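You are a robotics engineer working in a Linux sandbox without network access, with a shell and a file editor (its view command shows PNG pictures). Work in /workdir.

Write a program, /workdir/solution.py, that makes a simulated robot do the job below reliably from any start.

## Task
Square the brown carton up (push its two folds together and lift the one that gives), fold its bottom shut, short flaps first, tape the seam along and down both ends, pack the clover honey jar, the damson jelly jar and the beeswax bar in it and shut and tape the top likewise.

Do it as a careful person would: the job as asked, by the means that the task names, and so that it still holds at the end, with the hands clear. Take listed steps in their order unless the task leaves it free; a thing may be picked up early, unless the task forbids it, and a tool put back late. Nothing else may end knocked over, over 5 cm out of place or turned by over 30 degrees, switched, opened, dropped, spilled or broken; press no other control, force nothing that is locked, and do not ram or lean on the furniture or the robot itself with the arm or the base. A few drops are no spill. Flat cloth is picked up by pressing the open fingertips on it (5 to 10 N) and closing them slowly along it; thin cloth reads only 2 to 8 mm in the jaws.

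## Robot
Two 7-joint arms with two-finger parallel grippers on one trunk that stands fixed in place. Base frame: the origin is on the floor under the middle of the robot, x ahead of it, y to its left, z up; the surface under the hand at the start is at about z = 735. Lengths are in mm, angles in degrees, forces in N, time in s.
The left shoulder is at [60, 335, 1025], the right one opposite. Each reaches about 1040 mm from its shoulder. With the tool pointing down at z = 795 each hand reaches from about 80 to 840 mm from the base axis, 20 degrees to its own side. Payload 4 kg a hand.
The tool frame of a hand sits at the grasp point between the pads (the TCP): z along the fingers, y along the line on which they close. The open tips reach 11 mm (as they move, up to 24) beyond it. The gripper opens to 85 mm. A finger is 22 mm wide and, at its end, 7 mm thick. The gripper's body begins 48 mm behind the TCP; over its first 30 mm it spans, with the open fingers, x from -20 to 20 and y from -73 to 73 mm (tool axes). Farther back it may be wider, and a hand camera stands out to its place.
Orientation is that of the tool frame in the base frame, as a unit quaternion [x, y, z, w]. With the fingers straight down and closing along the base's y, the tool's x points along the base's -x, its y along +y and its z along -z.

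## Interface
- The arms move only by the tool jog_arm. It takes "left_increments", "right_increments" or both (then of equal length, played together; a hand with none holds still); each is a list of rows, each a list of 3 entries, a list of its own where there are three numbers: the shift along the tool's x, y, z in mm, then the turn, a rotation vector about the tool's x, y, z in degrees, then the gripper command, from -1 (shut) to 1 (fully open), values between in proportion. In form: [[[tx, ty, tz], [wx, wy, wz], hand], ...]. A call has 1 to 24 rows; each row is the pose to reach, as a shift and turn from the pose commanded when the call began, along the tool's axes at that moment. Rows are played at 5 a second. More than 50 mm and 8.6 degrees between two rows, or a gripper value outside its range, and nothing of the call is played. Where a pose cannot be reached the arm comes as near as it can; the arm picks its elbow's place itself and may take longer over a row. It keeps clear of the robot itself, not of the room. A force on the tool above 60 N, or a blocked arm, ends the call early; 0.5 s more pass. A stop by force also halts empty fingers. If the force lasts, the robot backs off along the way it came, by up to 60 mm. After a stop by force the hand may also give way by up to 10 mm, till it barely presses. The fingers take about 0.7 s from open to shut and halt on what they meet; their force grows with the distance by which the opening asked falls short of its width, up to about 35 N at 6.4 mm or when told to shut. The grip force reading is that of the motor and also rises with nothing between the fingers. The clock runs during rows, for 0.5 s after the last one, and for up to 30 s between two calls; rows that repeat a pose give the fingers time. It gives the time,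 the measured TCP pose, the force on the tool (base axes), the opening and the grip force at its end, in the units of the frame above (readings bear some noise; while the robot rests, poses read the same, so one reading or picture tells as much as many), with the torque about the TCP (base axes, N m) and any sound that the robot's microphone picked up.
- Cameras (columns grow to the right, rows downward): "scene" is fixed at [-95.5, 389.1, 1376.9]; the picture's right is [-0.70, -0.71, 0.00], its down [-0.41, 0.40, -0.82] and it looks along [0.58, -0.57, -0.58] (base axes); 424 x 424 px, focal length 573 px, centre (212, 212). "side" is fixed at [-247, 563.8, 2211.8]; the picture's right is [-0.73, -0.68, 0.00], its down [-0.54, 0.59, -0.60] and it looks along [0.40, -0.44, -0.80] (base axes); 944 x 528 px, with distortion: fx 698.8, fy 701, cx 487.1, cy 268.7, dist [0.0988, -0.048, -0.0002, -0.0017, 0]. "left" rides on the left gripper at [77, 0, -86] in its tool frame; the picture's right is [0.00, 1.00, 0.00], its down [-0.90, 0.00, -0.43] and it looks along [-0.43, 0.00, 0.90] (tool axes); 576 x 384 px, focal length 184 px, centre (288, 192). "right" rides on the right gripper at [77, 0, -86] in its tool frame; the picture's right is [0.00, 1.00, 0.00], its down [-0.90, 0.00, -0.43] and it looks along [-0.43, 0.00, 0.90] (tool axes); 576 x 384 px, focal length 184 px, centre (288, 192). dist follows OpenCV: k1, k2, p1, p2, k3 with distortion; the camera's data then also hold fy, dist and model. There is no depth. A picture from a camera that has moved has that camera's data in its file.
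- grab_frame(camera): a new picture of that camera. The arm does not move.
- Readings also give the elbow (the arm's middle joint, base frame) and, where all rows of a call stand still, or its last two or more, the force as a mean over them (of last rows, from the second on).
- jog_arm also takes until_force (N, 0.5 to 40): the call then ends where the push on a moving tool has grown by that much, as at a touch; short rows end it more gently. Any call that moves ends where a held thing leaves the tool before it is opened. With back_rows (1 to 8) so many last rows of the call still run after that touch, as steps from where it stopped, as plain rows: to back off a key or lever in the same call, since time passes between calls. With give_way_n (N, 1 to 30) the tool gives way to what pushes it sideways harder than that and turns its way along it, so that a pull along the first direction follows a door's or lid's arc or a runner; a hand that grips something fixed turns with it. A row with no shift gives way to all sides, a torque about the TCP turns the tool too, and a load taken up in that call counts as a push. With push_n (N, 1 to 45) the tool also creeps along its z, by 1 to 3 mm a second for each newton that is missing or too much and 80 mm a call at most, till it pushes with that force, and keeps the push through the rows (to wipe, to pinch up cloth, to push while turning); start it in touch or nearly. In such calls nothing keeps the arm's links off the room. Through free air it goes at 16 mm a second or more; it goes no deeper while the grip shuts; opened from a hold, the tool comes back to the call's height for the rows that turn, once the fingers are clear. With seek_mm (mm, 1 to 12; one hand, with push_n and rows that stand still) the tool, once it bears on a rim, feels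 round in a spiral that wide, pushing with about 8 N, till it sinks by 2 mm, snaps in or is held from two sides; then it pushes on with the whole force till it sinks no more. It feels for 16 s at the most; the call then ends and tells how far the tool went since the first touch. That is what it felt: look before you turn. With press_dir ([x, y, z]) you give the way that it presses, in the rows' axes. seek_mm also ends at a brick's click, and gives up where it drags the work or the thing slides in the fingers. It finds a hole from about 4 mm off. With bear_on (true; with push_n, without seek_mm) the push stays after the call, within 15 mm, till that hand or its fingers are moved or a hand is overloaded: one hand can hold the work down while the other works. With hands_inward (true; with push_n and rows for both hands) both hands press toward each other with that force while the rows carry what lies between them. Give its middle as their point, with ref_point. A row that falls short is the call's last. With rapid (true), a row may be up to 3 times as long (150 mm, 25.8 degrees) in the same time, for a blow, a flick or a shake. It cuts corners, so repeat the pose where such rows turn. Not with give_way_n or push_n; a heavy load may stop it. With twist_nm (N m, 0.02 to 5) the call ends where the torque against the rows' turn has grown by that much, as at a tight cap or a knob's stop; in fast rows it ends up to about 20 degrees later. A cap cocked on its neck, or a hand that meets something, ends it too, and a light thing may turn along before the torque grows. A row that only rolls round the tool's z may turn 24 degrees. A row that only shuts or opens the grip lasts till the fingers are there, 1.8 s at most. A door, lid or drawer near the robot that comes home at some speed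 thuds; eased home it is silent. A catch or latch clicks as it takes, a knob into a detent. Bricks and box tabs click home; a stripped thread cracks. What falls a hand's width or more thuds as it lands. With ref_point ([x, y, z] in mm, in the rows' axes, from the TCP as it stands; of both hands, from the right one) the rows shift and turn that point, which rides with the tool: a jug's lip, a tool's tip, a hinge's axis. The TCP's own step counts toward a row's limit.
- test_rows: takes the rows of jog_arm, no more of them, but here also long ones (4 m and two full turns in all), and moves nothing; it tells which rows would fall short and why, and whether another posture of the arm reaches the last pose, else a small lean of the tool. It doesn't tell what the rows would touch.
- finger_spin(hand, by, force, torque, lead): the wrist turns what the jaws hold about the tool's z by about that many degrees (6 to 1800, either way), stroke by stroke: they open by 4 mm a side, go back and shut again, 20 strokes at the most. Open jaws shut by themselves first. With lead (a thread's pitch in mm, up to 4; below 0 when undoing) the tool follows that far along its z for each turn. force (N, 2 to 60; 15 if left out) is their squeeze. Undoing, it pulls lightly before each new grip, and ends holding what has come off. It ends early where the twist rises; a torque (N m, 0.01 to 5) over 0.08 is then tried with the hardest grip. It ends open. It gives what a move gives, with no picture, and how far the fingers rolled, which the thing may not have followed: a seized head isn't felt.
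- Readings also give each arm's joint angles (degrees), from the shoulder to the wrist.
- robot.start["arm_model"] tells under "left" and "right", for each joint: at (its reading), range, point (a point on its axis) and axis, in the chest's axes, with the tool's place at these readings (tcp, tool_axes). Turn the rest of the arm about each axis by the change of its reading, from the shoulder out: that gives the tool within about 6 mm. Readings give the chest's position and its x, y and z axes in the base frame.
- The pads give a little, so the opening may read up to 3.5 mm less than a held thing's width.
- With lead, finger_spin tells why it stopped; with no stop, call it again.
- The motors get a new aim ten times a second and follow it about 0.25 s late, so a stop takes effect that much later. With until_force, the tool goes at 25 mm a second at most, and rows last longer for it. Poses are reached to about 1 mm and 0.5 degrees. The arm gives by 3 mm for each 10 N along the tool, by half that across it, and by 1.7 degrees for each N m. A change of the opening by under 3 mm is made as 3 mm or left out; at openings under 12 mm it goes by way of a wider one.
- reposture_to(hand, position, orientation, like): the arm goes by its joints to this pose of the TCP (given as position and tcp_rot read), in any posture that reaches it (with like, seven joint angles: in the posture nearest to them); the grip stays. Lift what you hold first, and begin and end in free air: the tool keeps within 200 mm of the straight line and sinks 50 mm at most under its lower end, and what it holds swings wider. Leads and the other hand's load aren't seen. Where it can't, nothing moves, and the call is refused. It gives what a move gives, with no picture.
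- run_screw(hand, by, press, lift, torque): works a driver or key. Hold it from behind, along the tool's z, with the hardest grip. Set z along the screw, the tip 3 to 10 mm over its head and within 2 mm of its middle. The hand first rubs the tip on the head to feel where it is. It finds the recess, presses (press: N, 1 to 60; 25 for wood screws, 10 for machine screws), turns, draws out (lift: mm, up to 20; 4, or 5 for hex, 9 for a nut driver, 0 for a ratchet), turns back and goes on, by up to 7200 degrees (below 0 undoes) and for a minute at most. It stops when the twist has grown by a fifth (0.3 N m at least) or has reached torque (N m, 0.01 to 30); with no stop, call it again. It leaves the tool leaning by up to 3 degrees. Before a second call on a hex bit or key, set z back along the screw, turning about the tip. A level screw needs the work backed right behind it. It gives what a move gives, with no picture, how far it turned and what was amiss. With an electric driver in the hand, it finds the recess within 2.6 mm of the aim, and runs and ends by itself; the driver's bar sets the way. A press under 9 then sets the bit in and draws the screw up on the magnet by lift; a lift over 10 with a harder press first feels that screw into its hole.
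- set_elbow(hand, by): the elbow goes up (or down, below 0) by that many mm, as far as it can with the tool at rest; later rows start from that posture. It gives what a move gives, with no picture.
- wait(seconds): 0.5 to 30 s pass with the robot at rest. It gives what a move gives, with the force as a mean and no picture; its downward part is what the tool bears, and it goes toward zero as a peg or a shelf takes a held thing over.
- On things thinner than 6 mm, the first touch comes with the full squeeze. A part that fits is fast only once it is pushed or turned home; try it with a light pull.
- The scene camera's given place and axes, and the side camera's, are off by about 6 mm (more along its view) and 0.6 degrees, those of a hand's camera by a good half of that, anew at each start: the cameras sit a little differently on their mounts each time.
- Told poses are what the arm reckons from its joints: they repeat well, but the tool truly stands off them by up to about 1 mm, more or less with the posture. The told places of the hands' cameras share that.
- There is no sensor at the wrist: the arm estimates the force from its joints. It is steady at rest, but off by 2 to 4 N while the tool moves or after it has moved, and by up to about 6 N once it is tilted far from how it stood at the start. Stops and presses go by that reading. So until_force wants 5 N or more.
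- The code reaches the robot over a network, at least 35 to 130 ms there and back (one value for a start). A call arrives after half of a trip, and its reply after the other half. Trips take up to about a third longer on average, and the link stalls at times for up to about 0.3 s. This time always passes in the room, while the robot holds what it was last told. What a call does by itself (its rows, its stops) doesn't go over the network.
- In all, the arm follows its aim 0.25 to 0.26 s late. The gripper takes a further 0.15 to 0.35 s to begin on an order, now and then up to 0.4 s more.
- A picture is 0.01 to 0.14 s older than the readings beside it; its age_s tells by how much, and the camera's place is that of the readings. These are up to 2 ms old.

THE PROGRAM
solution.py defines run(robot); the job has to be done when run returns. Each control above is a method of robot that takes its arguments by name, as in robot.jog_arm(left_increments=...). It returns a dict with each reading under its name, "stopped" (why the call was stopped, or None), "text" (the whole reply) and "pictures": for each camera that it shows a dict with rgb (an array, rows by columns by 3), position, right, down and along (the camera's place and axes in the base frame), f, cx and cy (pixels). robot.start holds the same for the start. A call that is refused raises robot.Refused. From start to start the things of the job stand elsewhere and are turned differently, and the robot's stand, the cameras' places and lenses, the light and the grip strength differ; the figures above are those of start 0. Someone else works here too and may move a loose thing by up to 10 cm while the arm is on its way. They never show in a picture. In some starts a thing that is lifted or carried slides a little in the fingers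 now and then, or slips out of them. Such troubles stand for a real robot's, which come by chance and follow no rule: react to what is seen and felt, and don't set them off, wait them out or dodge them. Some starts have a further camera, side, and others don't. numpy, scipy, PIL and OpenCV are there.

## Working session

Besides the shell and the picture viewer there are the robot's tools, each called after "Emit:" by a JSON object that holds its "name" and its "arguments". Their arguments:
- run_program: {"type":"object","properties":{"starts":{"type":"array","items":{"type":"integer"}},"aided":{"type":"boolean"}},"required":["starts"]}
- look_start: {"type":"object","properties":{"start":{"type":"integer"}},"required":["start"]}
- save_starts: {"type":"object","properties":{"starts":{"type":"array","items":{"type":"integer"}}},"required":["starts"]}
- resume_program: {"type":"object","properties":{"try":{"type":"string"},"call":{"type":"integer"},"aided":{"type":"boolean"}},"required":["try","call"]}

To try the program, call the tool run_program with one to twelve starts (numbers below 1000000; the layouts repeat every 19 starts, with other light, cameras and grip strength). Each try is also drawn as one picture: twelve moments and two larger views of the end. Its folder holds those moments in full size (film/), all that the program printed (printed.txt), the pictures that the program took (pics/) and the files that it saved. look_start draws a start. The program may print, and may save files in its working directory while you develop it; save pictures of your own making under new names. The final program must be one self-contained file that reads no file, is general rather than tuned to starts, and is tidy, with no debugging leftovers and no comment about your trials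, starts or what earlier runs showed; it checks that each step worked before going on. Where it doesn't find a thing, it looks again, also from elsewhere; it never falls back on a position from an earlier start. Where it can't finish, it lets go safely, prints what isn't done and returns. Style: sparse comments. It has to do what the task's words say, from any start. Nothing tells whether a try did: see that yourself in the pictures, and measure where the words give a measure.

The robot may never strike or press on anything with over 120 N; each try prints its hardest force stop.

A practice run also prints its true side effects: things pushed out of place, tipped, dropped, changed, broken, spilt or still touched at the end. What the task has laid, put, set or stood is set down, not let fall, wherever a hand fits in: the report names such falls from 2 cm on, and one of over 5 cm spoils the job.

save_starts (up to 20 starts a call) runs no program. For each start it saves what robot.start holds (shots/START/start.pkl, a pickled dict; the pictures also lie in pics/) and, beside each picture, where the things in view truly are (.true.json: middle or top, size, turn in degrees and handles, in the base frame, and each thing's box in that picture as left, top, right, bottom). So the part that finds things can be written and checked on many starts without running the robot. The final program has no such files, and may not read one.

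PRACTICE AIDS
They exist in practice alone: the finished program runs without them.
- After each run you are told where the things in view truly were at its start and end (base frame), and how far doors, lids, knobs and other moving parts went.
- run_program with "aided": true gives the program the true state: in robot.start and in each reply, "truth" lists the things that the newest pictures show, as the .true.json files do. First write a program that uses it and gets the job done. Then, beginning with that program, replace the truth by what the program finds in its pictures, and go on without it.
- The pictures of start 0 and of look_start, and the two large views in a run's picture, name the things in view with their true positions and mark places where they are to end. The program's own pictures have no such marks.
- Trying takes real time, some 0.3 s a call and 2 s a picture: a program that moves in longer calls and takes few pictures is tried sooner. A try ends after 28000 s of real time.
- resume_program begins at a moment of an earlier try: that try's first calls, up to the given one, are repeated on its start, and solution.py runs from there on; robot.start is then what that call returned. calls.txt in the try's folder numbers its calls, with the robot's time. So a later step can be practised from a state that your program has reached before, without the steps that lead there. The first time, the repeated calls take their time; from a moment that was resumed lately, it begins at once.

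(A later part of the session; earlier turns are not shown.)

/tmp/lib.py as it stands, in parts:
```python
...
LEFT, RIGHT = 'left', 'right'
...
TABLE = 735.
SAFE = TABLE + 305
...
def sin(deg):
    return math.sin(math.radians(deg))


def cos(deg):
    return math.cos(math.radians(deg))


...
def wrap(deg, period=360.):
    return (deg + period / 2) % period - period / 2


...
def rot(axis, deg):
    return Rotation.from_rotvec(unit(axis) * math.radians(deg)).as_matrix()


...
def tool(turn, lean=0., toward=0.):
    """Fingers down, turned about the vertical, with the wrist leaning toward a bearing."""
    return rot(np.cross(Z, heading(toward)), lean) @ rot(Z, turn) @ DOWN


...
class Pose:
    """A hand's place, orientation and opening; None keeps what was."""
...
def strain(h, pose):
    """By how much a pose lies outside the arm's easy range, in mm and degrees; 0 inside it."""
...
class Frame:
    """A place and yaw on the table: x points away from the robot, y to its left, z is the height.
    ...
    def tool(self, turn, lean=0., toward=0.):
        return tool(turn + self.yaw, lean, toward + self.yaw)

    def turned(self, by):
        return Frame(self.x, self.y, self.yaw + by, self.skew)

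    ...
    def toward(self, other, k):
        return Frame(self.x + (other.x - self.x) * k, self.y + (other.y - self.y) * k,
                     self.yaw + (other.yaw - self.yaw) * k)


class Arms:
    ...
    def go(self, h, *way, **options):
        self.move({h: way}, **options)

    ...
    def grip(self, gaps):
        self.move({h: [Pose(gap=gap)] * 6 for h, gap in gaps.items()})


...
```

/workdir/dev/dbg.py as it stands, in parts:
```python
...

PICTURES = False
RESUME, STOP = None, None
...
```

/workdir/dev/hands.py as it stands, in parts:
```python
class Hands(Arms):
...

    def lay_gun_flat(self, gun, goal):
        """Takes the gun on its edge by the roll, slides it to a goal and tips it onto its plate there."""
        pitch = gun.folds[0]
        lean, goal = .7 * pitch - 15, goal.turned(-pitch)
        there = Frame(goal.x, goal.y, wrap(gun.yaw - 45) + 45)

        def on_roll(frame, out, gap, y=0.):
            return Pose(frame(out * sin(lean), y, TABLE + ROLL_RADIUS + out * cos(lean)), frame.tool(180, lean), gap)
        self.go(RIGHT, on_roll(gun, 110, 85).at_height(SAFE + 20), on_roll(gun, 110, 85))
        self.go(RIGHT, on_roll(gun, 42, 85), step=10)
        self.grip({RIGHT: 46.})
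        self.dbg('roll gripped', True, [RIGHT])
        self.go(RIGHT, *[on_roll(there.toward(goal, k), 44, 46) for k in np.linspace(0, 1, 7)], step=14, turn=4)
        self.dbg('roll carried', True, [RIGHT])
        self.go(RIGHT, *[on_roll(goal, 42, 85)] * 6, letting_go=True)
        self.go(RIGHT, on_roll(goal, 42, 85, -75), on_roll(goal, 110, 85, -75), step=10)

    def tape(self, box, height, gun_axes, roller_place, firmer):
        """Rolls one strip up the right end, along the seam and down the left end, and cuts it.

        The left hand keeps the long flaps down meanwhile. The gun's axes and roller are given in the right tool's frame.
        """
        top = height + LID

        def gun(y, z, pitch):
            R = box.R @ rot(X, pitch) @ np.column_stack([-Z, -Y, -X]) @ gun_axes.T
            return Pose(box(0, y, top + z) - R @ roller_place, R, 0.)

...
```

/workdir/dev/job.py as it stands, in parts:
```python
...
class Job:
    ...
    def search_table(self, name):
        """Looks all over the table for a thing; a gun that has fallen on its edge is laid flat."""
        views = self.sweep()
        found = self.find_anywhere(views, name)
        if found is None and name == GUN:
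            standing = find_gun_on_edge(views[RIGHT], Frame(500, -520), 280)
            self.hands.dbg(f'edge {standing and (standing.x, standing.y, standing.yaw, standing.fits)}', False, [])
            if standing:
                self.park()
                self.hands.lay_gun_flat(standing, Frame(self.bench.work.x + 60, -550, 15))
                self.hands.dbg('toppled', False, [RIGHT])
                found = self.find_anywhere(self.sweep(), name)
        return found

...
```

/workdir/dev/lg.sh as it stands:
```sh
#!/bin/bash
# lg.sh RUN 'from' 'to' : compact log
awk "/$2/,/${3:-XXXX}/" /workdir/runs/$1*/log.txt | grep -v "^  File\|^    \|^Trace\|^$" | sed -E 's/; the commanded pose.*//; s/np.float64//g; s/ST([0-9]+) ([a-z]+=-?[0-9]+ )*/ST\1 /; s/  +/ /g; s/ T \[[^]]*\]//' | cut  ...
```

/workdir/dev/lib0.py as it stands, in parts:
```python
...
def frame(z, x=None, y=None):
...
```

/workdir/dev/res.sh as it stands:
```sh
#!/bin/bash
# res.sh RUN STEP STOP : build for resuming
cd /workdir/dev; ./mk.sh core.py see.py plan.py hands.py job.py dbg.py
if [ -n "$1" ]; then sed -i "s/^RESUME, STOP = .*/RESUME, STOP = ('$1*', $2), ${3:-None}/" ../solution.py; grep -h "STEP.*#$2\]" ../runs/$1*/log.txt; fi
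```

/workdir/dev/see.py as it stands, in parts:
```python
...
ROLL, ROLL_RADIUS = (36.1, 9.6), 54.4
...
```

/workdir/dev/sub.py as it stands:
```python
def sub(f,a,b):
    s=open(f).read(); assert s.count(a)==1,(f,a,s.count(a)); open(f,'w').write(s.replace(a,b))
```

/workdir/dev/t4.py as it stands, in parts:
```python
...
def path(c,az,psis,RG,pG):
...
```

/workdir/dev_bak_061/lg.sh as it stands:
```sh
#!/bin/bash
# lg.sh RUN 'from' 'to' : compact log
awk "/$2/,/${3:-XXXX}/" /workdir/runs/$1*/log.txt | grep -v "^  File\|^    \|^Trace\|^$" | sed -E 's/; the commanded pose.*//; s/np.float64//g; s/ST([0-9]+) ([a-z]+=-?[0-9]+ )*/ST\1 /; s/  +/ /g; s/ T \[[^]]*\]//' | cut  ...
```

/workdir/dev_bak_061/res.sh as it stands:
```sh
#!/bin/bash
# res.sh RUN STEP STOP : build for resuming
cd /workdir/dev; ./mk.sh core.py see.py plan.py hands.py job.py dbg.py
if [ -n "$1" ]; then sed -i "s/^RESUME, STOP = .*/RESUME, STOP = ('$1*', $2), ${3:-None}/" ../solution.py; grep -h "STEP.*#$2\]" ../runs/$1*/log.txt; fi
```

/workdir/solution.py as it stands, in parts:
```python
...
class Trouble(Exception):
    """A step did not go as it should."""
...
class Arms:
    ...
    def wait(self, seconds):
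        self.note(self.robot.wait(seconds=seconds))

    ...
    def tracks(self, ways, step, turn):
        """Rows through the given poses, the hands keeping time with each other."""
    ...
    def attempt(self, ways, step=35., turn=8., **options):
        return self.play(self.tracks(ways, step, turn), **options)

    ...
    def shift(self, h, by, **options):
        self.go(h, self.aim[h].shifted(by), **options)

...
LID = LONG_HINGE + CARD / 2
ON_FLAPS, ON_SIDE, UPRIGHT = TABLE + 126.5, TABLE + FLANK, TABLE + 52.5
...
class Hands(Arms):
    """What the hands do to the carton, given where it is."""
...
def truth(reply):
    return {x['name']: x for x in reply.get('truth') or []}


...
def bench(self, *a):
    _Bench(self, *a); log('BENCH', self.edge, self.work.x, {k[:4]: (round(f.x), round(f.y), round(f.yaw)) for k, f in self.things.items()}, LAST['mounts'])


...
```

Emit:
{"name": "run_program", "arguments": {"starts": [27,35,38,20], "aided": true}}

```text
start 27: the program ran to its end; ended at 232 s after 137 calls; force stops 0; side effects: none; picture: runs/063_start27/film.png
truly, at the start (base frame, mm): clover honey jar middle [443.0, 163.0, 768.0], turned -12.0 degrees; brown carton inside top [302.0, -38.0, 813.0], turned -76.0 degrees; damson jelly jar middle [595.0, -20.0, 768.0], turned -171.0 degrees; beeswax bar middle [561.0, 97.0, 747.0], turned 168.0 degrees; brown carton back top flap middle [468.0, -151.0, 746.0], turned to 0.0 degrees (shut 90.0, open 0.0); brown carton back wall middle [382.0, -172.0, 746.0], turned to 178.0 degrees (shut 90.0, open 0.0); carton leaflet middle [748.0, -127.0, 868.0], turned -92.0 degrees; brown carton front top flap middle [431.0, -5.0, 737.0], turned to 0.0 degrees (shut 90.0, open 0.0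); brown carton back bottom flap middle [295.0, -194.0, 746.0], turned to 0.0 degrees (shut 90.0, open 0.0); brown carton left top flap middle [419.0, 28.0, 743.0], turned to 0.0 degrees (shut 90.0, open 0.0); brown carton left wall middle [337.0, 7.0, 743.0], turned to 2.0 degrees (shut 90.0, open 0.0); brown carton front bottom flap middle [259.0, -48.0, 737.0], turned to 0.0 degrees (shut 90.0, open 0.0); brown carton left bottom flap middle [254.0, -13.0, 743.0], turned to 0.0 degrees (shut 90.0, open 0.0); red tape gun middle [568.0, -547.0, 764.0], turned 5.0 degrees
truly, at the end (base frame, mm): clover honey jar middle [443.0, 163.0, 768.0], turned -12.0 degrees; brown carton inside top [302.0, -38.0, 813.0], turned -76.0 degrees; damson jelly jar middle [619.0, 214.0, 768.0], turned -172.0 degrees; beeswax bar middle [561.0, 97.0, 747.0], turned 168.0 degrees; red tape gun middle [460.0, -584.0, 822.0], turned -46.0 degrees; brown carton left top flap middle [419.0, 28.0, 743.0], turned to 0.0 degrees (shut 90.0, open 0.0); brown carton front top flap middle [431.0, -5.0, 737.0], turned to 0.0 degrees (shut 90.0, open 0.0); brown carton left wall middle [337.0, 7.0, 743.0], turned to 2.0 degrees (shut 90.0, open 0.0); brown carton back top flap middle [468.0, -151.0, 746.0], turned to 0.0 degrees (shut 90.0, open 0.0); brown carton back wall middle [382.0, -172.0, 746.0], turned to 178.0 degrees (shut 90.0, open 0.0); carton leaflet middle [748.0, -127.0, 868.0], turned -92.0 degrees; brown carton back bottom flap middle [295.0, -194.0, 746.0], turned to 0.0 degrees (shut 90.0, open 0.0); brown carton left bottom flap middle [254.0, -13.0, 743.0], turned to 0.0 degrees (shut 90.0, open 0.0)
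truly, parts that move: brown carton back top flap turns from 90 (shut) to 0 (open) degrees: 0 at the start, 0 to 0 on the way, 0 at the end; brown carton back wall turns from 90 (shut) to 0 (open) degrees: 178 at the start, 178 to 178 on the way, 178 at the end; brown carton front top flap turns from 90 (shut) to 0 (open) degrees: 0 at the start, 0 to 0 on the way, 0 at the end; brown carton back bottom flap turns from 90 (shut) to 0 (open) degrees: 0 at the start, 0 to 0 on the way, 0 at the end; brown carton left top flap turns from 90 (shut) to 0 (open) degrees: 0 at the start, 0 to 0 on the way, 0 at the end; brown carton left wall turns from 90 (shut) to 0 (open) degrees: 2 at the start, 2 to 2 on the way, 2 at the end; brown carton front bottom flap turns from 90 (shut) to 0 (open) degrees: 0 at the start, 0 to 0 on the way, 0 at the end; brown carton left bottom flap turns from 90 (shut) to 0 (open) degrees: 0 at the start, 0 to 0 on the way, 0 at the end
drop 0.75 ([559.0, -479.0, 822.0], 101.0, 90)
stop at 0.75 the tape gun was not found
real 267

start 35: the program ran to its end; ended at 226 s after 133 calls; force stops 0; side effects: none; picture: runs/063_start35/film.png
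truly, at the start (base frame, mm): brown carton middle [478.0, -238.0, 737.0], turned -126.0 degrees; clover honey jar middle [325.0, 24.0, 768.0], turned 59.0 degrees; brown carton inside top [441.0, -212.0, 813.0], turned -126.0 degrees; damson jelly jar middle [532.0, 102.0, 768.0], turned 0.0 degrees; beeswax bar middle [440.0, -16.0, 747.0], turned -23.0 degrees; brown carton back top flap middle [462.0, -412.0, 746.0], turned to 0.0 degrees (shut 90.0, open 0.0); brown carton right top flap middle [438.0, -438.0, 739.0], turned to -0.0 degrees (shut 90.0, open 0.0); red tape gun middle [464.0, -550.0, 764.0], turned 22.0 degrees; brown carton back wall middle [390.0, -360.0, 746.0], turned to 178.0 degrees (shut 90.0, open 0.0); brown carton right wall middle [369.0, -388.0, 739.0], turned to 2.0 degrees (shut 90.0, open 0.0); brown carton front top flap middle [550.0, -290.0, 737.0], turned to 0.0 degrees (shut 90.0, open 0.0); brown carton back bottom flap middle [318.0, -308.0, 746.0], turned to 0.0 degrees (shut 90.0, open 0.0); brown carton left top flap middle [567.0, -259.0, 743.0], turned to 0.0 degrees (shut 90.0, open 0.0); brown carton right bottom flap middle [300.0, -338.0, 739.0], turned to -0.0 degrees (shut 90.0, open 0.0); brown carton left wall middle [498.0, -210.0, 743.0], turned to 2.0 degrees (shut 90.0, open 0.0); brown carton front bottom flap middle [406.0, -186.0, 737.0], turned to 0.0 degrees (shut 90.0, open 0.0)
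truly, at the end (base frame, mm): brown carton middle [477.0, -235.0, 737.0], turned -127.0 degrees; clover honey jar middle [420.0, 177.0, 768.0], turned 59.0 degrees; brown carton inside top [441.0, -209.0, 813.0], turned -127.0 degrees; damson jelly jar middle [532.0, 102.0, 768.0], turned 0.0 degrees; beeswax bar middle [540.0, 234.0, 747.0], turned -23.0 degrees; red tape gun middle [573.0, -579.0, 784.0], turned 120.0 degrees; brown carton back top flap middle [459.0, -409.0, 746.0], turned to 0.5 degrees (shut 90.0, open 0.0); brown carton right top flap middle [435.0, -434.0, 739.0], turned to -0.1 degrees (shut 90.0, open 0.0); brown carton back wall middle [387.0, -356.0, 746.0], turned to 178.0 degrees (shut 90.0, open 0.0); brown carton right wall middle [366.0, -384.0, 739.0], turned to 2.0 degrees (shut 90.0, open 0.0); brown carton front top flap middle [548.0, -288.0, 737.0], turned to 0.0 degrees (shut 90.0, open 0.0); carton leaflet middle [779.0, -277.0, 868.0], turned -91.0 degrees; brown carton left bottom flap middle [430.0, -156.0, 743.0], turned to 0.0 degrees (shut 90.0, open 0.0); brown carton left top flap middle [566.0, -258.0, 743.0], turned to 0.0 degrees (shut 90.0, open 0.0)
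truly, parts that move: brown carton back top flap turns from 90 (shut) to 0 (open) degrees: 0 at the start, 0 to 0.5 on the way, 0.5 at the end; brown carton right top flap turns from 90 (shut) to 0 (open) degrees: -0 at the start, -0.1 to -0 on the way, -0.1 at the end; brown carton back wall turns from 90 (shut) to 0 (open) degrees: 178 at the start, 178 to 178 on the way, 178 at the end; brown carton right wall turns from 90 (shut) to 0 (open) degrees: 2 at the start, 2 to 2 on the way, 2 at the end; brown carton front top flap turns from 90 (shut) to 0 (open) degrees: 0 at the start, 0 to 0 on the way, 0 at the end; brown carton back bottom flap turns from 90 (shut) to 0 (open) degrees: 0 at the start, 0 to 0 on the way, 0 at the end; brown carton left top flap turns from 90 (shut) to 0 (open) degrees: 0 at the start, 0 to 0 on the way, 0 at the end; brown carton right bottom flap turns from 90 (shut) to 0 (open) degrees: -0 at the start, -0 to -0 on the way, 0 at the end
drop 0.75 ([573.0, -579.0, 784.0], 120.0, 90)
stop at 0.75 the right hand is out of reach
real 248

start 38: the program ran to its end; ended at 263 s after 158 calls; force stops 0; side effects: none; picture: runs/063_start38/film.png
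truly, at the start (base frame, mm): brown carton middle [499.0, -106.0, 737.0], turned -100.0 degrees; clover honey jar middle [410.0, 66.0, 768.0], turned 76.0 degrees; brown carton inside top [455.0, -98.0, 813.0], turned -100.0 degrees; damson jelly jar middle [304.0, 23.0, 768.0], turned 44.0 degrees; beeswax bar middle [659.0, 30.0, 747.0], turned 131.0 degrees; brown carton back wall middle [473.0, -254.0, 746.0], turned to 178.0 degrees (shut 90.0, open 0.0); brown carton back bottom flap middle [385.0, -238.0, 746.0], turned to 0.0 degrees (shut 90.0, open 0.0); brown carton back top flap middle [560.0, -269.0, 746.0], turned to 0.0 degrees (shut 90.0, open 0.0); carton leaflet middle [738.0, -299.0, 868.0], turned -90.0 degrees; brown carton left wall middle [505.0, -71.0, 743.0], turned to 2.0 degrees (shut 90.0, open 0.0); brown carton left bottom flap middle [421.0, -57.0, 743.0], turned to 0.0 degrees (shut 90.0, open 0.0); brown carton front bottom flap middle [411.0, -90.0, 737.0], turned to 0.0 degrees (shut 90.0, open 0.0); brown carton front top flap middle [586.0, -121.0, 737.0], turned to 0.0 degrees (shut 90.0, open 0.0); brown carton left top flap middle [589.0, -86.0, 743.0], turned to 0.0 degrees (shut 90.0, open 0.0); red tape gun middle [454.0, -591.0, 764.0], turned 2.0 degrees
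truly, at the end (base frame, mm): brown carton middle [486.0, -47.0, 737.0], turned -101.0 degrees; clover honey jar middle [460.0, 135.0, 768.0], turned 76.0 degrees; brown carton inside top [442.0, -38.0, 813.0], turned -101.0 degrees; damson jelly jar middle [380.0, 233.0, 768.0], turned 43.0 degrees; beeswax bar middle [660.0, 31.0, 747.0], turned 129.0 degrees; carton leaflet middle [738.0, -299.0, 868.0], turned -90.0 degrees; red tape gun middle [459.0, -584.0, 822.0], turned -47.0 degrees; brown carton left wall middle [493.0, -12.0, 743.0], turned to 2.0 degrees (shut 90.0, open 0.0); brown carton back top flap middle [545.0, -210.0, 746.0], turned to 0.0 degrees (shut 90.0, open 0.0); brown carton left top flap middle [576.0, -28.0, 743.0], turned to 0.0 degrees (shut 90.0, open 0.0); brown carton left bottom flap middle [409.0, 4.0, 743.0], turned to 0.0 degrees (shut 90.0, open 0.0); brown carton back wall middle [458.0, -194.0, 746.0], turned to 178.0 degrees (shut 90.0, open 0.0); brown carton front top flap middle [573.0, -63.0, 737.0], turned to 0.0 degrees (shut 90.0, open 0.0); brown carton front bottom flap middle [399.0, -30.0, 737.0], turned to 0.0 degrees (shut 90.0, open 0.0); brown carton back bottom flap middle [371.0, -177.0, 746.0], turned to 0.0 degrees (shut 90.0, open 0.0)
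truly, parts that move: brown carton back wall turns from 90 (shut) to 0 (open) degrees: 178 at the start, 178 to 178 on the way, 178 at the end; brown carton back bottom flap turns from 90 (shut) to 0 (open) degrees: 0 at the start, 0 to 0 on the way, 0 at the end; brown carton back top flap turns from 90 (shut) to 0 (open) degrees: 0 at the start, 0 to 0 on the way, 0 at the end; brown carton left wall turns from 90 (shut) to 0 (open) degrees: 2 at the start, 2 to 2 on the way, 2 at the end; brown carton left bottom flap turns from 90 (shut) to 0 (open) degrees: 0 at the start, 0 to 0 on the way, 0 at the end; brown carton front bottom flap turns from 90 (shut) to 0 (open) degrees: 0 at the start, 0 to 0 on the way, 0 at the end; brown carton front top flap turns from 90 (shut) to 0 (open) degrees: 0 at the start, 0 to 0 on the way, 0 at the end; brown carton left top flap turns from 90 (shut) to 0 (open) degrees: 0 at the start, 0 to 0 on the way, 0 at the end
drop 0.9 ([533.0, -448.0, 822.0], 113.0, 90)
stop at 0.9 the tape gun was not found
real 301

start 20: the program ran to its end; ended at 202 s after 120 calls; force stops 0; side effects: none; picture: runs/063_start20/film.png
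truly, at the start (base frame, mm): brown carton middle [350.0, 59.0, 737.0], turned -59.0 degrees; clover honey jar middle [514.0, 164.0, 768.0], turned -23.0 degrees; brown carton inside top [311.0, 36.0, 813.0], turned -59.0 degrees; damson jelly jar middle [458.0, 269.0, 768.0], turned 63.0 degrees; beeswax bar middle [298.0, 303.0, 747.0], turned 15.0 degrees; brown carton back wall middle [427.0, -70.0, 746.0], turned to 178.0 degrees (shut 90.0, open 0.0); brown carton left wall middle [331.0, 89.0, 743.0], turned to 2.0 degrees (shut 90.0, open 0.0); brown carton front bottom flap middle [273.0, 13.0, 737.0], turned to 0.0 degrees (shut 90.0, open 0.0); brown carton back bottom flap middle [351.0, -116.0, 746.0], turned to 0.0 degrees (shut 90.0, open 0.0); brown carton left bottom flap middle [259.0, 45.0, 743.0], turned to 0.0 degrees (shut 90.0, open 0.0); brown carton front top flap middle [426.0, 104.0, 737.0], turned to 0.0 degrees (shut 90.0, open 0.0); brown carton back top flap middle [503.0, -24.0, 746.0], turned to 0.0 degrees (shut 90.0, open 0.0); brown carton left top flap middle [404.0, 133.0, 743.0], turned to 0.0 degrees (shut 90.0, open 0.0); carton leaflet middle [736.0, -140.0, 868.0], turned -97.0 degrees
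truly, at the end (base frame, mm): clover honey jar middle [514.0, 164.0, 768.0], turned -23.0 degrees; brown carton inside top [311.0, 36.0, 813.0], turned -59.0 degrees; damson jelly jar middle [458.0, 269.0, 768.0], turned 63.0 degrees; beeswax bar middle [298.0, 303.0, 747.0], turned 15.0 degrees; brown carton left top flap middle [404.0, 133.0, 743.0], turned to 0.0 degrees (shut 90.0, open 0.0); brown carton front top flap middle [426.0, 104.0, 737.0], turned to 0.0 degrees (shut 90.0, open 0.0); red tape gun middle [459.0, -584.0, 822.0], turned -50.0 degrees; brown carton back top flap middle [503.0, -24.0, 746.0], turned to 0.0 degrees (shut 90.0, open 0.0); brown carton right top flap middle [518.0, -56.0, 739.0], turned to -0.0 degrees (shut 90.0, open 0.0); brown carton left wall middle [331.0, 89.0, 743.0], turned to 2.0 degrees (shut 90.0, open 0.0); brown carton back wall middle [427.0, -70.0, 746.0], turned to 178.0 degrees (shut 90.0, open 0.0); carton leaflet middle [736.0, -140.0, 868.0], turned -97.0 degrees; brown carton right wall middle [445.0, -100.0, 739.0], turned to 2.0 degrees (shut 90.0, open 0.0); brown carton left bottom flap middle [259.0, 45.0, 743.0], turned to 0.0 degrees (shut 90.0, open 0.0); brown carton front bottom flap middle [273.0, 13.0, 737.0], turned to 0.0 degrees (shut 90.0, open 0.0); brown carton right bottom flap middle [372.0, -144.0, 739.0], turned to -0.0 degrees (shut 90.0, open 0.0)
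truly, parts that move: brown carton back wall turns from 90 (shut) to 0 (open) degrees: 178 at the start, 178 to 178 on the way, 178 at the end; brown carton left wall turns from 90 (shut) to 0 (open) degrees: 2 at the start, 2 to 2 on the way, 2 at the end; brown carton front bottom flap turns from 90 (shut) to 0 (open) degrees: 0 at the start, 0 to 0 on the way, 0 at the end; brown carton back bottom flap turns from 90 (shut) to 0 (open) degrees: 0 at the start, 0 to 0 on the way, 0 at the end; brown carton left bottom flap turns from 90 (shut) to 0 (open) degrees: 0 at the start, 0 to 0 on the way, 0 at the end; brown carton front top flap turns from 90 (shut) to 0 (open) degrees: 0 at the start, 0 to 0 on the way, 0 at the end; brown carton back top flap turns from 90 (shut) to 0 (open) degrees: 0 at the start, 0 to 0 on the way, 0 at the end; brown carton left top flap turns from 90 (shut) to 0 (open) degrees: 0 at the start, 0 to 0 on the way, 0 at the end
drop 0.85 ([532.0, -449.0, 822.0], 106.0, 90)
stop at 0.85 the tape gun was not found
real 235
```

```bash
cd /workdir/dev; for s in 27 35; do ./lg.sh 063_start$s '\[edge' 'XXXX' 170 | sed -E 's/\| (clover|damson|beeswax|brown) [^|]*//g' | head -16; done; ls ../runs/063_start27/*roll*.png
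```

```text
[edge (556.1752371922971, -462.40829704885385, 100.48194629554256, (0.7477477477477478))] t=176.0 n=109
[parked] t=181.2 n=110
 l [ 470.4 130.4 1065. ] lag [0.4 0.4 0. ] F [ 2.3 -2. -0.5] 85.2 8 22 -26 77 10 82 55
 r [ 470. -470.2 1064.7] lag [ 0. -0.2 -0.3] F [-1.1 3.6 0.2] 85.2 -54 26 -55 81 21 84 90
[roll gripped] t=188.6 n=113
 r [ 553.9 -449. 829.1] lag [ 0.2 -0. -0. ] F [-1.9 0.6 1.5] 54.0 -26 46 -39 98 58 58 59
 ST27 | red [558, -480, 822] 101 90
[roll carried] t=203.3 n=117
 r [ 517.2 -557.6 831.1] lag [0.3 0.3 0.1] F [-1.9 1.8 -3.3] 54.0 -36 55 -18 66 12 80 -14
 ST28 | red [492, -539, 824] -33 90
[toppled] t=208.9 n=120
 r [ 493.2 -632.3 894.2] lag [-0.2 -0. 0.8] F [-2.2 2.3 -0.5] 85.2 -42 53 -17 56 12 92 -6
[parked] t=216.1 n=122
 l [ 470.1 130.1 1065.2] lag [0.1 0.1 0.2] F [ 1.1 -0.5 0.5] 85.2 9 22 -26 77 10 83 55
 r [ 469.7 -469.7 1065. ] lag [-0.3 0.3 0. ] F [-0.5 -0.2 0.3] 85.2 -53 25 -54 81 20 84 90
 ST29 | red [460, -584, 822] -46 90
[edge (558.0320725292607, -547.09016166741, 120.58863908565122, (0.8240343347639485))] t=219.0 n=131
[parked] t=224.2 n=132
 l [ 470.2 129.8 1065.2] lag [ 0.2 -0.2 0.2] F [ 3. -1.4 -1.3] 85.3 -0 26 -42 77 17 84 50
 r [ 470.2 -470. 1064.9] lag [ 0.2 0. -0.1] F [-1.6 0.1 0.2] 85.3 -56 27 -59 81 23 84 88
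 NOTE ['right hand out of reach, approached as far as the arm can: row 6 (row 6: joint 6 at its end (1 is at the shoulder); short by 9.0 mm and 2.0 degrees)']
../runs/063_start27/d027_roll.png
../runs/063_start27/d028_roll.png
```

```bash
cd /workdir/dev; cat > /tmp/p.py <<'EOF'
import sys,re; sys.path.insert(0,'/workdir/dev')
s=open('hands.py').read()
a=s.index("    def lay_gun_flat("); b=s.index("    def tape(")
s=s[:a]+'''    def lay_gun_flat(self, gun, goal):
        """Takes the gun on its edge by the roll, slides it to a goal and tips it onto its plate there."""
        pitch = gun.folds[0]
        lean, goal = .6 * pitch - 10, goal.turned(-pitch)
        there = Frame(goal.x, goal.y, wrap(gun.yaw - 45) + 45)

        def on_roll(frame, out, gap, tilt=0.):
            R = frame.R @ rot(X, tilt)
            point = frame(0, -29, TABLE) + R @ (out * sin(lean), 29, ROLL_RADIUS + out * cos(lean))
            return Pose(point, R @ tool(180, lean), gap)
        self.go(RIGHT, Pose(gun(0, 0, SAFE - 30), gun.tool(180), 85.), on_roll(gun, 110, 85))
        self.go(RIGHT, on_roll(gun, 42, 85), step=10)
        self.grip({RIGHT: 46.})
        self.dbg('roll gripped', True, [RIGHT])
        self.go(RIGHT, *[on_roll(there.toward(goal, k), 44, 46) for k in np.linspace(0, 1, 7)], step=14, turn=4)
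        self.go(RIGHT, *[on_roll(goal, 42, 46, tilt) for tilt in (0, 14, 28, 42)], turn=4)
        self.dbg('roll carried', True, [RIGHT])
        self.go(RIGHT, *[on_roll(goal, 42, 85, 42)] * 6, letting_go=True)
        self.go(RIGHT, on_roll(goal, 110, 85, 42), step=6)
        self.go(RIGHT, Pose(self.aim[RIGHT].p + Z * 130, goal.tool(180)))

'''+s[b:]
open('hands.py','w').write(s)
EOF
python /tmp/p.py; cat core.py see.py plan.py hands.py > /tmp/lib.py; cat > /tmp/t.py <<'EOF'
exec(open('/tmp/lib.py').read())
class H(Hands):
    def __init__(s): s.aim={RIGHT:Pose((470,-470,1065),tool(-90),85.)}
    def play(s,tr,**k):
        print('   %.0f'%max(strain(RIGHT,p) for p in tr[RIGHT]),end=''); s.aim[RIGHT]=tr[RIGHT][-1]
    def dbg(s,*a): pass
for x,y,yaw,p in [(556,-462,100,48.5),(514,-412,130,48.5),(558,-547,120,-20),(527,-557,136,-20),(567,-540,103,-20),(316,-331,178,-20),(692,-520,163,-20),(593,-480,147,-20),(600,-650,60,-20),(600,-650,60,48.5)]:
  for gx in (471,505):
    H().lay_gun_flat(Frame(x,y,yaw,0,p,p),Frame(gx,-550,15)); print('  |',end='')
  print(x,y,yaw,p)
EOF
python /tmp/t.py
```

```text
   0   0   0   0   0   0   0   0  |   0   0   0   0   0   0   0   0  |556 -462 100 48.5
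   0   0   0   0   0   0   0   0  |   0   0   0   0   0   0   0   0  |514 -412 130 48.5
   0   0   0   0   0   0   16   3  |   0   0   0   0   0   0   38   22  |558 -547 120 -20
   0   0   0   0   0   0   16   3  |   0   0   0   0   0   0   38   22  |527 -557 136 -20
   0   0   0   0   0   0   16   3  |   0   0   0   0   0   0   38   22  |567 -540 103 -20
   0   0   0   0   0   0   16   3  |   0   0   0   0   0   0   38   22  |316 -331 178 -20
   125   120   90   78   0   0   16   3  |   125   120   90   78   0   0   38   22  |692 -520 163 -20
   15   10   0   0   0   0   16   3  |   15   10   0   0   0   0   38   22  |593 -480 147 -20
   0   0   0   0   0   0   16   3  |   0   0   0   0   0   0   38   22  |600 -650 60 -20
   0   0   0   0   0   0   0   0  |   0   0   0   0   0   0   0   0  |600 -650 60 48.5
```

```bash
cd /workdir/dev; python - <<'EOF'
import sys; sys.path.insert(0,'/workdir/dev')
from sub import sub
sub('hands.py', """        pitch = gun.folds[0]
        lean, goal = .6 * pitch - 10, goal.turned(-pitch)
        there = Frame(goal.x, goal.y, wrap(gun.yaw - 45) + 45)
""", """        lean, there = .6 * gun.folds[0] - 10, Frame(goal.x, goal.y, wrap(gun.yaw - 45) + 45)
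""")
sub('job.py', "Frame(self.bench.work.x + 60, -550, 15)", "Frame(self.bench.work.x + 70, -555, -10)")
EOF
cat core.py see.py plan.py hands.py > /tmp/lib.py; sed -i 's/(471,505)/(481,527)/; s/Frame(gx,-550,15)/Frame(gx,-555,-10)/' /tmp/t.py; python /tmp/t.py;  sed -i 's/\[:3\]:/[:2]:/' hook.py; ./res.sh; sed -i 's/^PICTURES = False/PICTURES = True/' ../solution.py; cat hook.py >> ../solution.py
```

```text
   0   0   0   0   4   4   41   23  |   0   0   0   0   28   28   73   55  |556 -462 100 48.5
   0   0   0   0   4   4   41   23  |   0   0   0   0   28   28   73   55  |514 -412 130 48.5
   0   0   0   0   0   0   0   0  |   0   0   0   0   0   0   0   0  |558 -547 120 -20
   0   0   0   0   0   0   0   0  |   0   0   0   0   0   0   0   0  |527 -557 136 -20
   0   0   0   0   0   0   0   0  |   0   0   0   0   0   0   0   0  |567 -540 103 -20
   0   0   0   0   0   0   0   0  |   0   0   0   0   0   0   0   0  |316 -331 178 -20
   125   120   90   78   0   0   0   0  |   125   120   90   79   0   0   0   0  |692 -520 163 -20
   15   10   0   0   0   0   0   0  |   15   10   0   0   0   0   0   0  |593 -480 147 -20
   0   0   0   0   0   0   0   0  |   0   0   0   0   0   0   0   0  |600 -650 60 -20
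   0   0   0   0   4   4   41   23  |   0   0   0   0   28   28   73   55  |600 -650 60 48.5
```

Emit:
{"name": "run_program", "arguments": {"starts": [27,35,20], "aided": true}}

```text
start 27: the program ran to its end; ended at 211 s after 121 calls; force stops 0; side effects: porch tape gun is still touched; picture: runs/064_start27/film.png
truly, at the start (base frame, mm): clover honey jar middle [443.0, 163.0, 768.0], turned -12.0 degrees; brown carton inside top [302.0, -38.0, 813.0], turned -76.0 degrees; damson jelly jar middle [595.0, -20.0, 768.0], turned -171.0 degrees; beeswax bar middle [561.0, 97.0, 747.0], turned 168.0 degrees; brown carton back top flap middle [468.0, -151.0, 746.0], turned to 0.0 degrees (shut 90.0, open 0.0); brown carton back wall middle [382.0, -172.0, 746.0], turned to 178.0 degrees (shut 90.0, open 0.0); carton leaflet middle [748.0, -127.0, 868.0], turned -92.0 degrees; brown carton front top flap middle [431.0, -5.0, 737.0], turned to 0.0 degrees (shut 90.0, open 0.0); brown carton back bottom flap middle [295.0, -194.0, 746.0], turned to 0.0 degrees (shut 90.0, open 0.0); brown carton left top flap middle [419.0, 28.0, 743.0], turned to 0.0 degrees (shut 90.0, open 0.0); brown carton left wall middle [337.0, 7.0, 743.0], turned to 2.0 degrees (shut 90.0, open 0.0); brown carton front bottom flap middle [259.0, -48.0, 737.0], turned to 0.0 degrees (shut 90.0, open 0.0); brown carton left bottom flap middle [254.0, -13.0, 743.0], turned to 0.0 degrees (shut 90.0, open 0.0); red tape gun middle [568.0, -547.0, 764.0], turned 5.0 degrees
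truly, at the end (base frame, mm): clover honey jar middle [443.0, 163.0, 768.0], turned -12.0 degrees; brown carton inside top [302.0, -38.0, 813.0], turned -76.0 degrees; damson jelly jar middle [620.0, 214.0, 768.0], turned -172.0 degrees; beeswax bar middle [561.0, 97.0, 747.0], turned 168.0 degrees; red tape gun middle [489.0, -626.0, 813.0], turned 31.0 degrees; brown carton left top flap middle [419.0, 28.0, 743.0], turned to 0.0 degrees (shut 90.0, open 0.0); gift tags tin middle [820.0, -800.0, 770.0], turned -90.0 degrees; brown carton front top flap middle [431.0, -5.0, 737.0], turned to 0.0 degrees (shut 90.0, open 0.0); brown carton left wall middle [337.0, 7.0, 743.0], turned to 2.0 degrees (shut 90.0, open 0.0); brown carton left bottom flap middle [254.0, -13.0, 743.0], turned to 0.0 degrees (shut 90.0, open 0.0); brown carton back top flap middle [468.0, -151.0, 746.0], turned to 0.0 degrees (shut 90.0, open 0.0); brown carton front bottom flap middle [259.0, -48.0, 737.0], turned to 0.0 degrees (shut 90.0, open 0.0); carton leaflet middle [748.0, -127.0, 868.0], turned -92.0 degrees; brown carton back wall middle [382.0, -172.0, 746.0], turned to 178.0 degrees (shut 90.0, open 0.0)
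truly, parts that move: brown carton back top flap turns from 90 (shut) to 0 (open) degrees: 0 at the start, 0 to 0 on the way, 0 at the end; brown carton back wall turns from 90 (shut) to 0 (open) degrees: 178 at the start, 178 to 178 on the way, 178 at the end; brown carton front top flap turns from 90 (shut) to 0 (open) degrees: 0 at the start, 0 to 0 on the way, 0 at the end; brown carton back bottom flap turns from 90 (shut) to 0 (open) degrees: 0 at the start, 0 to 0 on the way, 0 at the end; brown carton left top flap turns from 90 (shut) to 0 (open) degrees: 0 at the start, 0 to 0 on the way, 0 at the end; brown carton left wall turns from 90 (shut) to 0 (open) degrees: 2 at the start, 2 to 2 on the way, 2 at the end; brown carton front bottom flap turns from 90 (shut) to 0 (open) degrees: 0 at the start, 0 to 0 on the way, 0 at the end; brown carton left bottom flap turns from 90 (shut) to 0 (open) degrees: 0 at the start, 0 to 0 on the way, 0 at the end
drop 0.75 ([543.0, -471.0, 822.0], 115.0, 90)
stop at 0.75 the right hand is out of reach
real 249

start 35: the program ran to its end; ended at 451 s after 268 calls; force stops 0; side effects: none; picture: runs/064_start35/film.png
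truly, at the start (base frame, mm): brown carton middle [478.0, -238.0, 737.0], turned -126.0 degrees; clover honey jar middle [325.0, 24.0, 768.0], turned 59.0 degrees; brown carton inside top [441.0, -212.0, 813.0], turned -126.0 degrees; damson jelly jar middle [532.0, 102.0, 768.0], turned 0.0 degrees; beeswax bar middle [440.0, -16.0, 747.0], turned -23.0 degrees; brown carton back top flap middle [462.0, -412.0, 746.0], turned to 0.0 degrees (shut 90.0, open 0.0); brown carton right top flap middle [438.0, -438.0, 739.0], turned to -0.0 degrees (shut 90.0, open 0.0); red tape gun middle [464.0, -550.0, 764.0], turned 22.0 degrees; brown carton back wall middle [390.0, -360.0, 746.0], turned to 178.0 degrees (shut 90.0, open 0.0); brown carton right wall middle [369.0, -388.0, 739.0], turned to 2.0 degrees (shut 90.0, open 0.0); brown carton front top flap middle [550.0, -290.0, 737.0], turned to 0.0 degrees (shut 90.0, open 0.0); brown carton back bottom flap middle [318.0, -308.0, 746.0], turned to 0.0 degrees (shut 90.0, open 0.0); brown carton left top flap middle [567.0, -259.0, 743.0], turned to 0.0 degrees (shut 90.0, open 0.0); brown carton right bottom flap middle [300.0, -338.0, 739.0], turned to -0.0 degrees (shut 90.0, open 0.0); brown carton left wall middle [498.0, -210.0, 743.0], turned to 2.0 degrees (shut 90.0, open 0.0); brown carton front bottom flap middle [406.0, -186.0, 737.0], turned to 0.0 degrees (shut 90.0, open 0.0)
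truly, at the end (base frame, mm): brown carton middle [461.0, -216.0, 737.0], turned -130.0 degrees; clover honey jar middle [421.0, 175.0, 768.0], turned 59.0 degrees; brown carton inside top [427.0, -188.0, 813.0], turned -130.0 degrees; damson jelly jar middle [532.0, 102.0, 768.0], turned 0.0 degrees; beeswax bar middle [540.0, 235.0, 747.0], turned -22.0 degrees; brown carton back top flap middle [435.0, -388.0, 746.0], turned to 0.5 degrees (shut 90.0, open 0.0); brown carton front top flap middle [530.0, -273.0, 737.0], turned to 0.0 degrees (shut 90.0, open 0.0); brown carton right top flap middle [409.0, -413.0, 739.0], turned to -0.1 degrees (shut 90.0, open 0.0); brown carton left top flap middle [549.0, -243.0, 743.0], turned to 0.0 degrees (shut 90.0, open 0.0); brown carton back wall middle [366.0, -332.0, 746.0], turned to 178.0 degrees (shut 90.0, open 0.0); carton leaflet middle [779.0, -277.0, 868.0], turned -91.0 degrees; brown carton right wall middle [344.0, -359.0, 739.0], turned to 2.0 degrees (shut 90.0, open 0.0); brown carton left wall middle [484.0, -189.0, 743.0], turned to 2.0 degrees (shut 90.0, open 0.0); brown carton back bottom flap middle [298.0, -275.0, 746.0], turned to 0.0 degrees (shut 90.0, open 0.0); red tape gun middle [459.0, -639.0, 764.0], turned -28.0 degrees; brown carton right bottom flap middle [278.0, -305.0, 739.0], turned to 0.0 degrees (shut 90.0, open 0.0)
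truly, parts that move: brown carton back top flap turns from 90 (shut) to 0 (open) degrees: 0 at the start, 0 to 0.5 on the way, 0.5 at the end; brown carton right top flap turns from 90 (shut) to 0 (open) degrees: -0 at the start, -0.1 to -0 on the way, -0.1 at the end; brown carton back wall turns from 90 (shut) to 0 (open) degrees: 178 at the start, 178 to 178 on the way, 178 at the end; brown carton right wall turns from 90 (shut) to 0 (open) degrees: 2 at the start, 2 to 2 on the way, 2 at the end; brown carton front top flap turns from 90 (shut) to 0 (open) degrees: 0 at the start, 0 to 0 on the way, 0 at the end; brown carton back bottom flap turns from 90 (shut) to 0 (open) degrees: 0 at the start, 0 to 0 on the way, 0 at the end; brown carton left top flap turns from 90 (shut) to 0 (open) degrees: 0 at the start, 0 to 0 on the way, 0 at the end; brown carton right bottom flap turns from 90 (shut) to 0 (open) degrees: -0 at the start, -0 to -0 on the way, 0 at the end
drop 0.75 ([575.0, -575.0, 784.0], 124.0, 90)
  then ([456.0, -633.0, 764.0], -26.0, 0)
drop 0.9 ([602.0, -510.0, 784.0], 131.0, 90)
  then ([459.0, -639.0, 764.0], -28.0, 0)
real 491

start 20: the program ran to its end; ended at 178 s after 103 calls; force stops 0; side effects: porch tape gun is still touched; picture: runs/064_start20/film.png
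truly, at the start (base frame, mm): brown carton middle [350.0, 59.0, 737.0], turned -59.0 degrees; clover honey jar middle [514.0, 164.0, 768.0], turned -23.0 degrees; brown carton inside top [311.0, 36.0, 813.0], turned -59.0 degrees; damson jelly jar middle [458.0, 269.0, 768.0], turned 63.0 degrees; beeswax bar middle [298.0, 303.0, 747.0], turned 15.0 degrees; brown carton back wall middle [427.0, -70.0, 746.0], turned to 178.0 degrees (shut 90.0, open 0.0); brown carton left wall middle [331.0, 89.0, 743.0], turned to 2.0 degrees (shut 90.0, open 0.0); brown carton front bottom flap middle [273.0, 13.0, 737.0], turned to 0.0 degrees (shut 90.0, open 0.0); brown carton back bottom flap middle [351.0, -116.0, 746.0], turned to 0.0 degrees (shut 90.0, open 0.0); brown carton left bottom flap middle [259.0, 45.0, 743.0], turned to 0.0 degrees (shut 90.0, open 0.0); brown carton front top flap middle [426.0, 104.0, 737.0], turned to 0.0 degrees (shut 90.0, open 0.0); brown carton back top flap middle [503.0, -24.0, 746.0], turned to 0.0 degrees (shut 90.0, open 0.0); brown carton left top flap middle [404.0, 133.0, 743.0], turned to 0.0 degrees (shut 90.0, open 0.0); carton leaflet middle [736.0, -140.0, 868.0], turned -97.0 degrees
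truly, at the end (base frame, mm): clover honey jar middle [514.0, 164.0, 768.0], turned -23.0 degrees; brown carton inside top [311.0, 36.0, 813.0], turned -59.0 degrees; damson jelly jar middle [458.0, 269.0, 768.0], turned 63.0 degrees; beeswax bar middle [298.0, 303.0, 747.0], turned 15.0 degrees; red tape gun middle [468.0, -635.0, 797.0], turned 47.0 degrees; brown carton left top flap middle [404.0, 133.0, 743.0], turned to 0.0 degrees (shut 90.0, open 0.0); brown carton front top flap middle [426.0, 104.0, 737.0], turned to 0.0 degrees (shut 90.0, open 0.0); brown carton left wall middle [331.0, 89.0, 743.0], turned to 2.0 degrees (shut 90.0, open 0.0); brown carton back top flap middle [503.0, -24.0, 746.0], turned to 0.0 degrees (shut 90.0, open 0.0); brown carton back wall middle [427.0, -70.0, 746.0], turned to 178.0 degrees (shut 90.0, open 0.0); brown carton left bottom flap middle [259.0, 45.0, 743.0], turned to 0.0 degrees (shut 90.0, open 0.0); brown carton front bottom flap middle [273.0, 13.0, 737.0], turned to 0.0 degrees (shut 90.0, open 0.0); brown carton back bottom flap middle [351.0, -116.0, 746.0], turned to 0.0 degrees (shut 90.0, open 0.0); carton leaflet middle [736.0, -140.0, 868.0], turned -97.0 degrees
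truly, parts that move: brown carton back wall turns from 90 (shut) to 0 (open) degrees: 178 at the start, 178 to 178 on the way, 178 at the end; brown carton left wall turns from 90 (shut) to 0 (open) degrees: 2 at the start, 2 to 2 on the way, 2 at the end; brown carton front bottom flap turns from 90 (shut) to 0 (open) degrees: 0 at the start, 0 to 0 on the way, 0 at the end; brown carton back bottom flap turns from 90 (shut) to 0 (open) degrees: 0 at the start, 0 to 0 on the way, 0 at the end; brown carton left bottom flap turns from 90 (shut) to 0 (open) degrees: 0 at the start, 0 to 0 on the way, 0 at the end; brown carton front top flap turns from 90 (shut) to 0 (open) degrees: 0 at the start, 0 to 0 on the way, 0 at the end; brown carton back top flap turns from 90 (shut) to 0 (open) degrees: 0 at the start, 0 to 0 on the way, 0 at the end; brown carton left top flap turns from 90 (shut) to 0 (open) degrees: 0 at the start, 0 to 0 on the way, 0 at the end
drop 0.85 ([526.0, -442.0, 822.0], 96.0, 90)
stop at 0.85 the right hand is out of reach
real 209
```

```bash
cd /workdir/dev; python - <<'EOF'
import sys; sys.path.insert(0,'/workdir/dev')
from sub import sub
sub('hands.py', """        lean, there = .6 * gun.folds[0] - 10, Frame(goal.x, goal.y, wrap(gun.yaw - 45) + 45)
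""", """        lean = .6 * gun.folds[0] - 10
        there, goal = Frame(goal.x, goal.y, wrap(gun.yaw - 45) + 45), goal.turned(-lean)
""")
sub('job.py', "Frame(self.bench.work.x + 70, -555, -10)", "Frame(self.bench.work.x + 70, -550, -30)")
EOF
cat core.py see.py plan.py hands.py > /tmp/lib.py; sed -i 's/Frame(gx,-555,-10)/Frame(gx,-550,-30)/' /tmp/t.py; python /tmp/t.py | head -3;  ./res.sh; sed -i 's/^PICTURES = False/PICTURES = True/' ../solution.py; cat hook.py >> ../solution.py
```

```text
   0   0   0   0   0   0   0   0  |   0   0   0   0   0   0   0   0  |556 -462 100 48.5
   0   0   0   0   0   0   0   0  |   0   0   0   0   0   0   0   0  |514 -412 130 48.5
   0   0   0   0   0   0   0   0  |   0   0   0   0   0   0   0   0  |558 -547 120 -20
```

```bash
cd /workdir/dev; cp hook.py hook_drops.py; cat > hook.py <<'EOF'


_tape = Hands.tape
def tape(self, box, height, axes, roller, firmer):
    seed = int(abs(self.robot.start['left_position'][0]) * 10)
    if firmer == 0 and seed % 3 == 0 and (height == ON_FLAPS) == (seed % 2 == 0):
        top = height + LID
        def gun(y, z, pitch):
            R = box.R @ rot(X, pitch) @ np.column_stack([-Z, -Y, -X]) @ axes.T
            return Pose(box(0, y, top + z) - R @ roller, R, 0.)
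        self.shift(RIGHT, Z * 45, step=10)
        tr = self.tracks({RIGHT: [gun(-205, TABLE + 80 - top, 30)]}, 20, 7)[RIGHT]
        self.play({RIGHT: tr[:int((.75 + seed % 5 * .06) * len(tr))]})
        self.attempt({RIGHT: [Pose(gap=35.)] * 8}); self.wait(2)
        t = truth(self.robot.grab_frame(camera='scene')).get('red tape gun')
        print('drop', t and (t['centre'], t.get('yaw'), t.get('tilt')))
        raise Trouble('test drop')
    _tape(self, box, height, axes, roller, firmer)
Hands.tape = tape
EOF
./res.sh; cat hook.py >> ../solution.py
```

```text
(no output)
```

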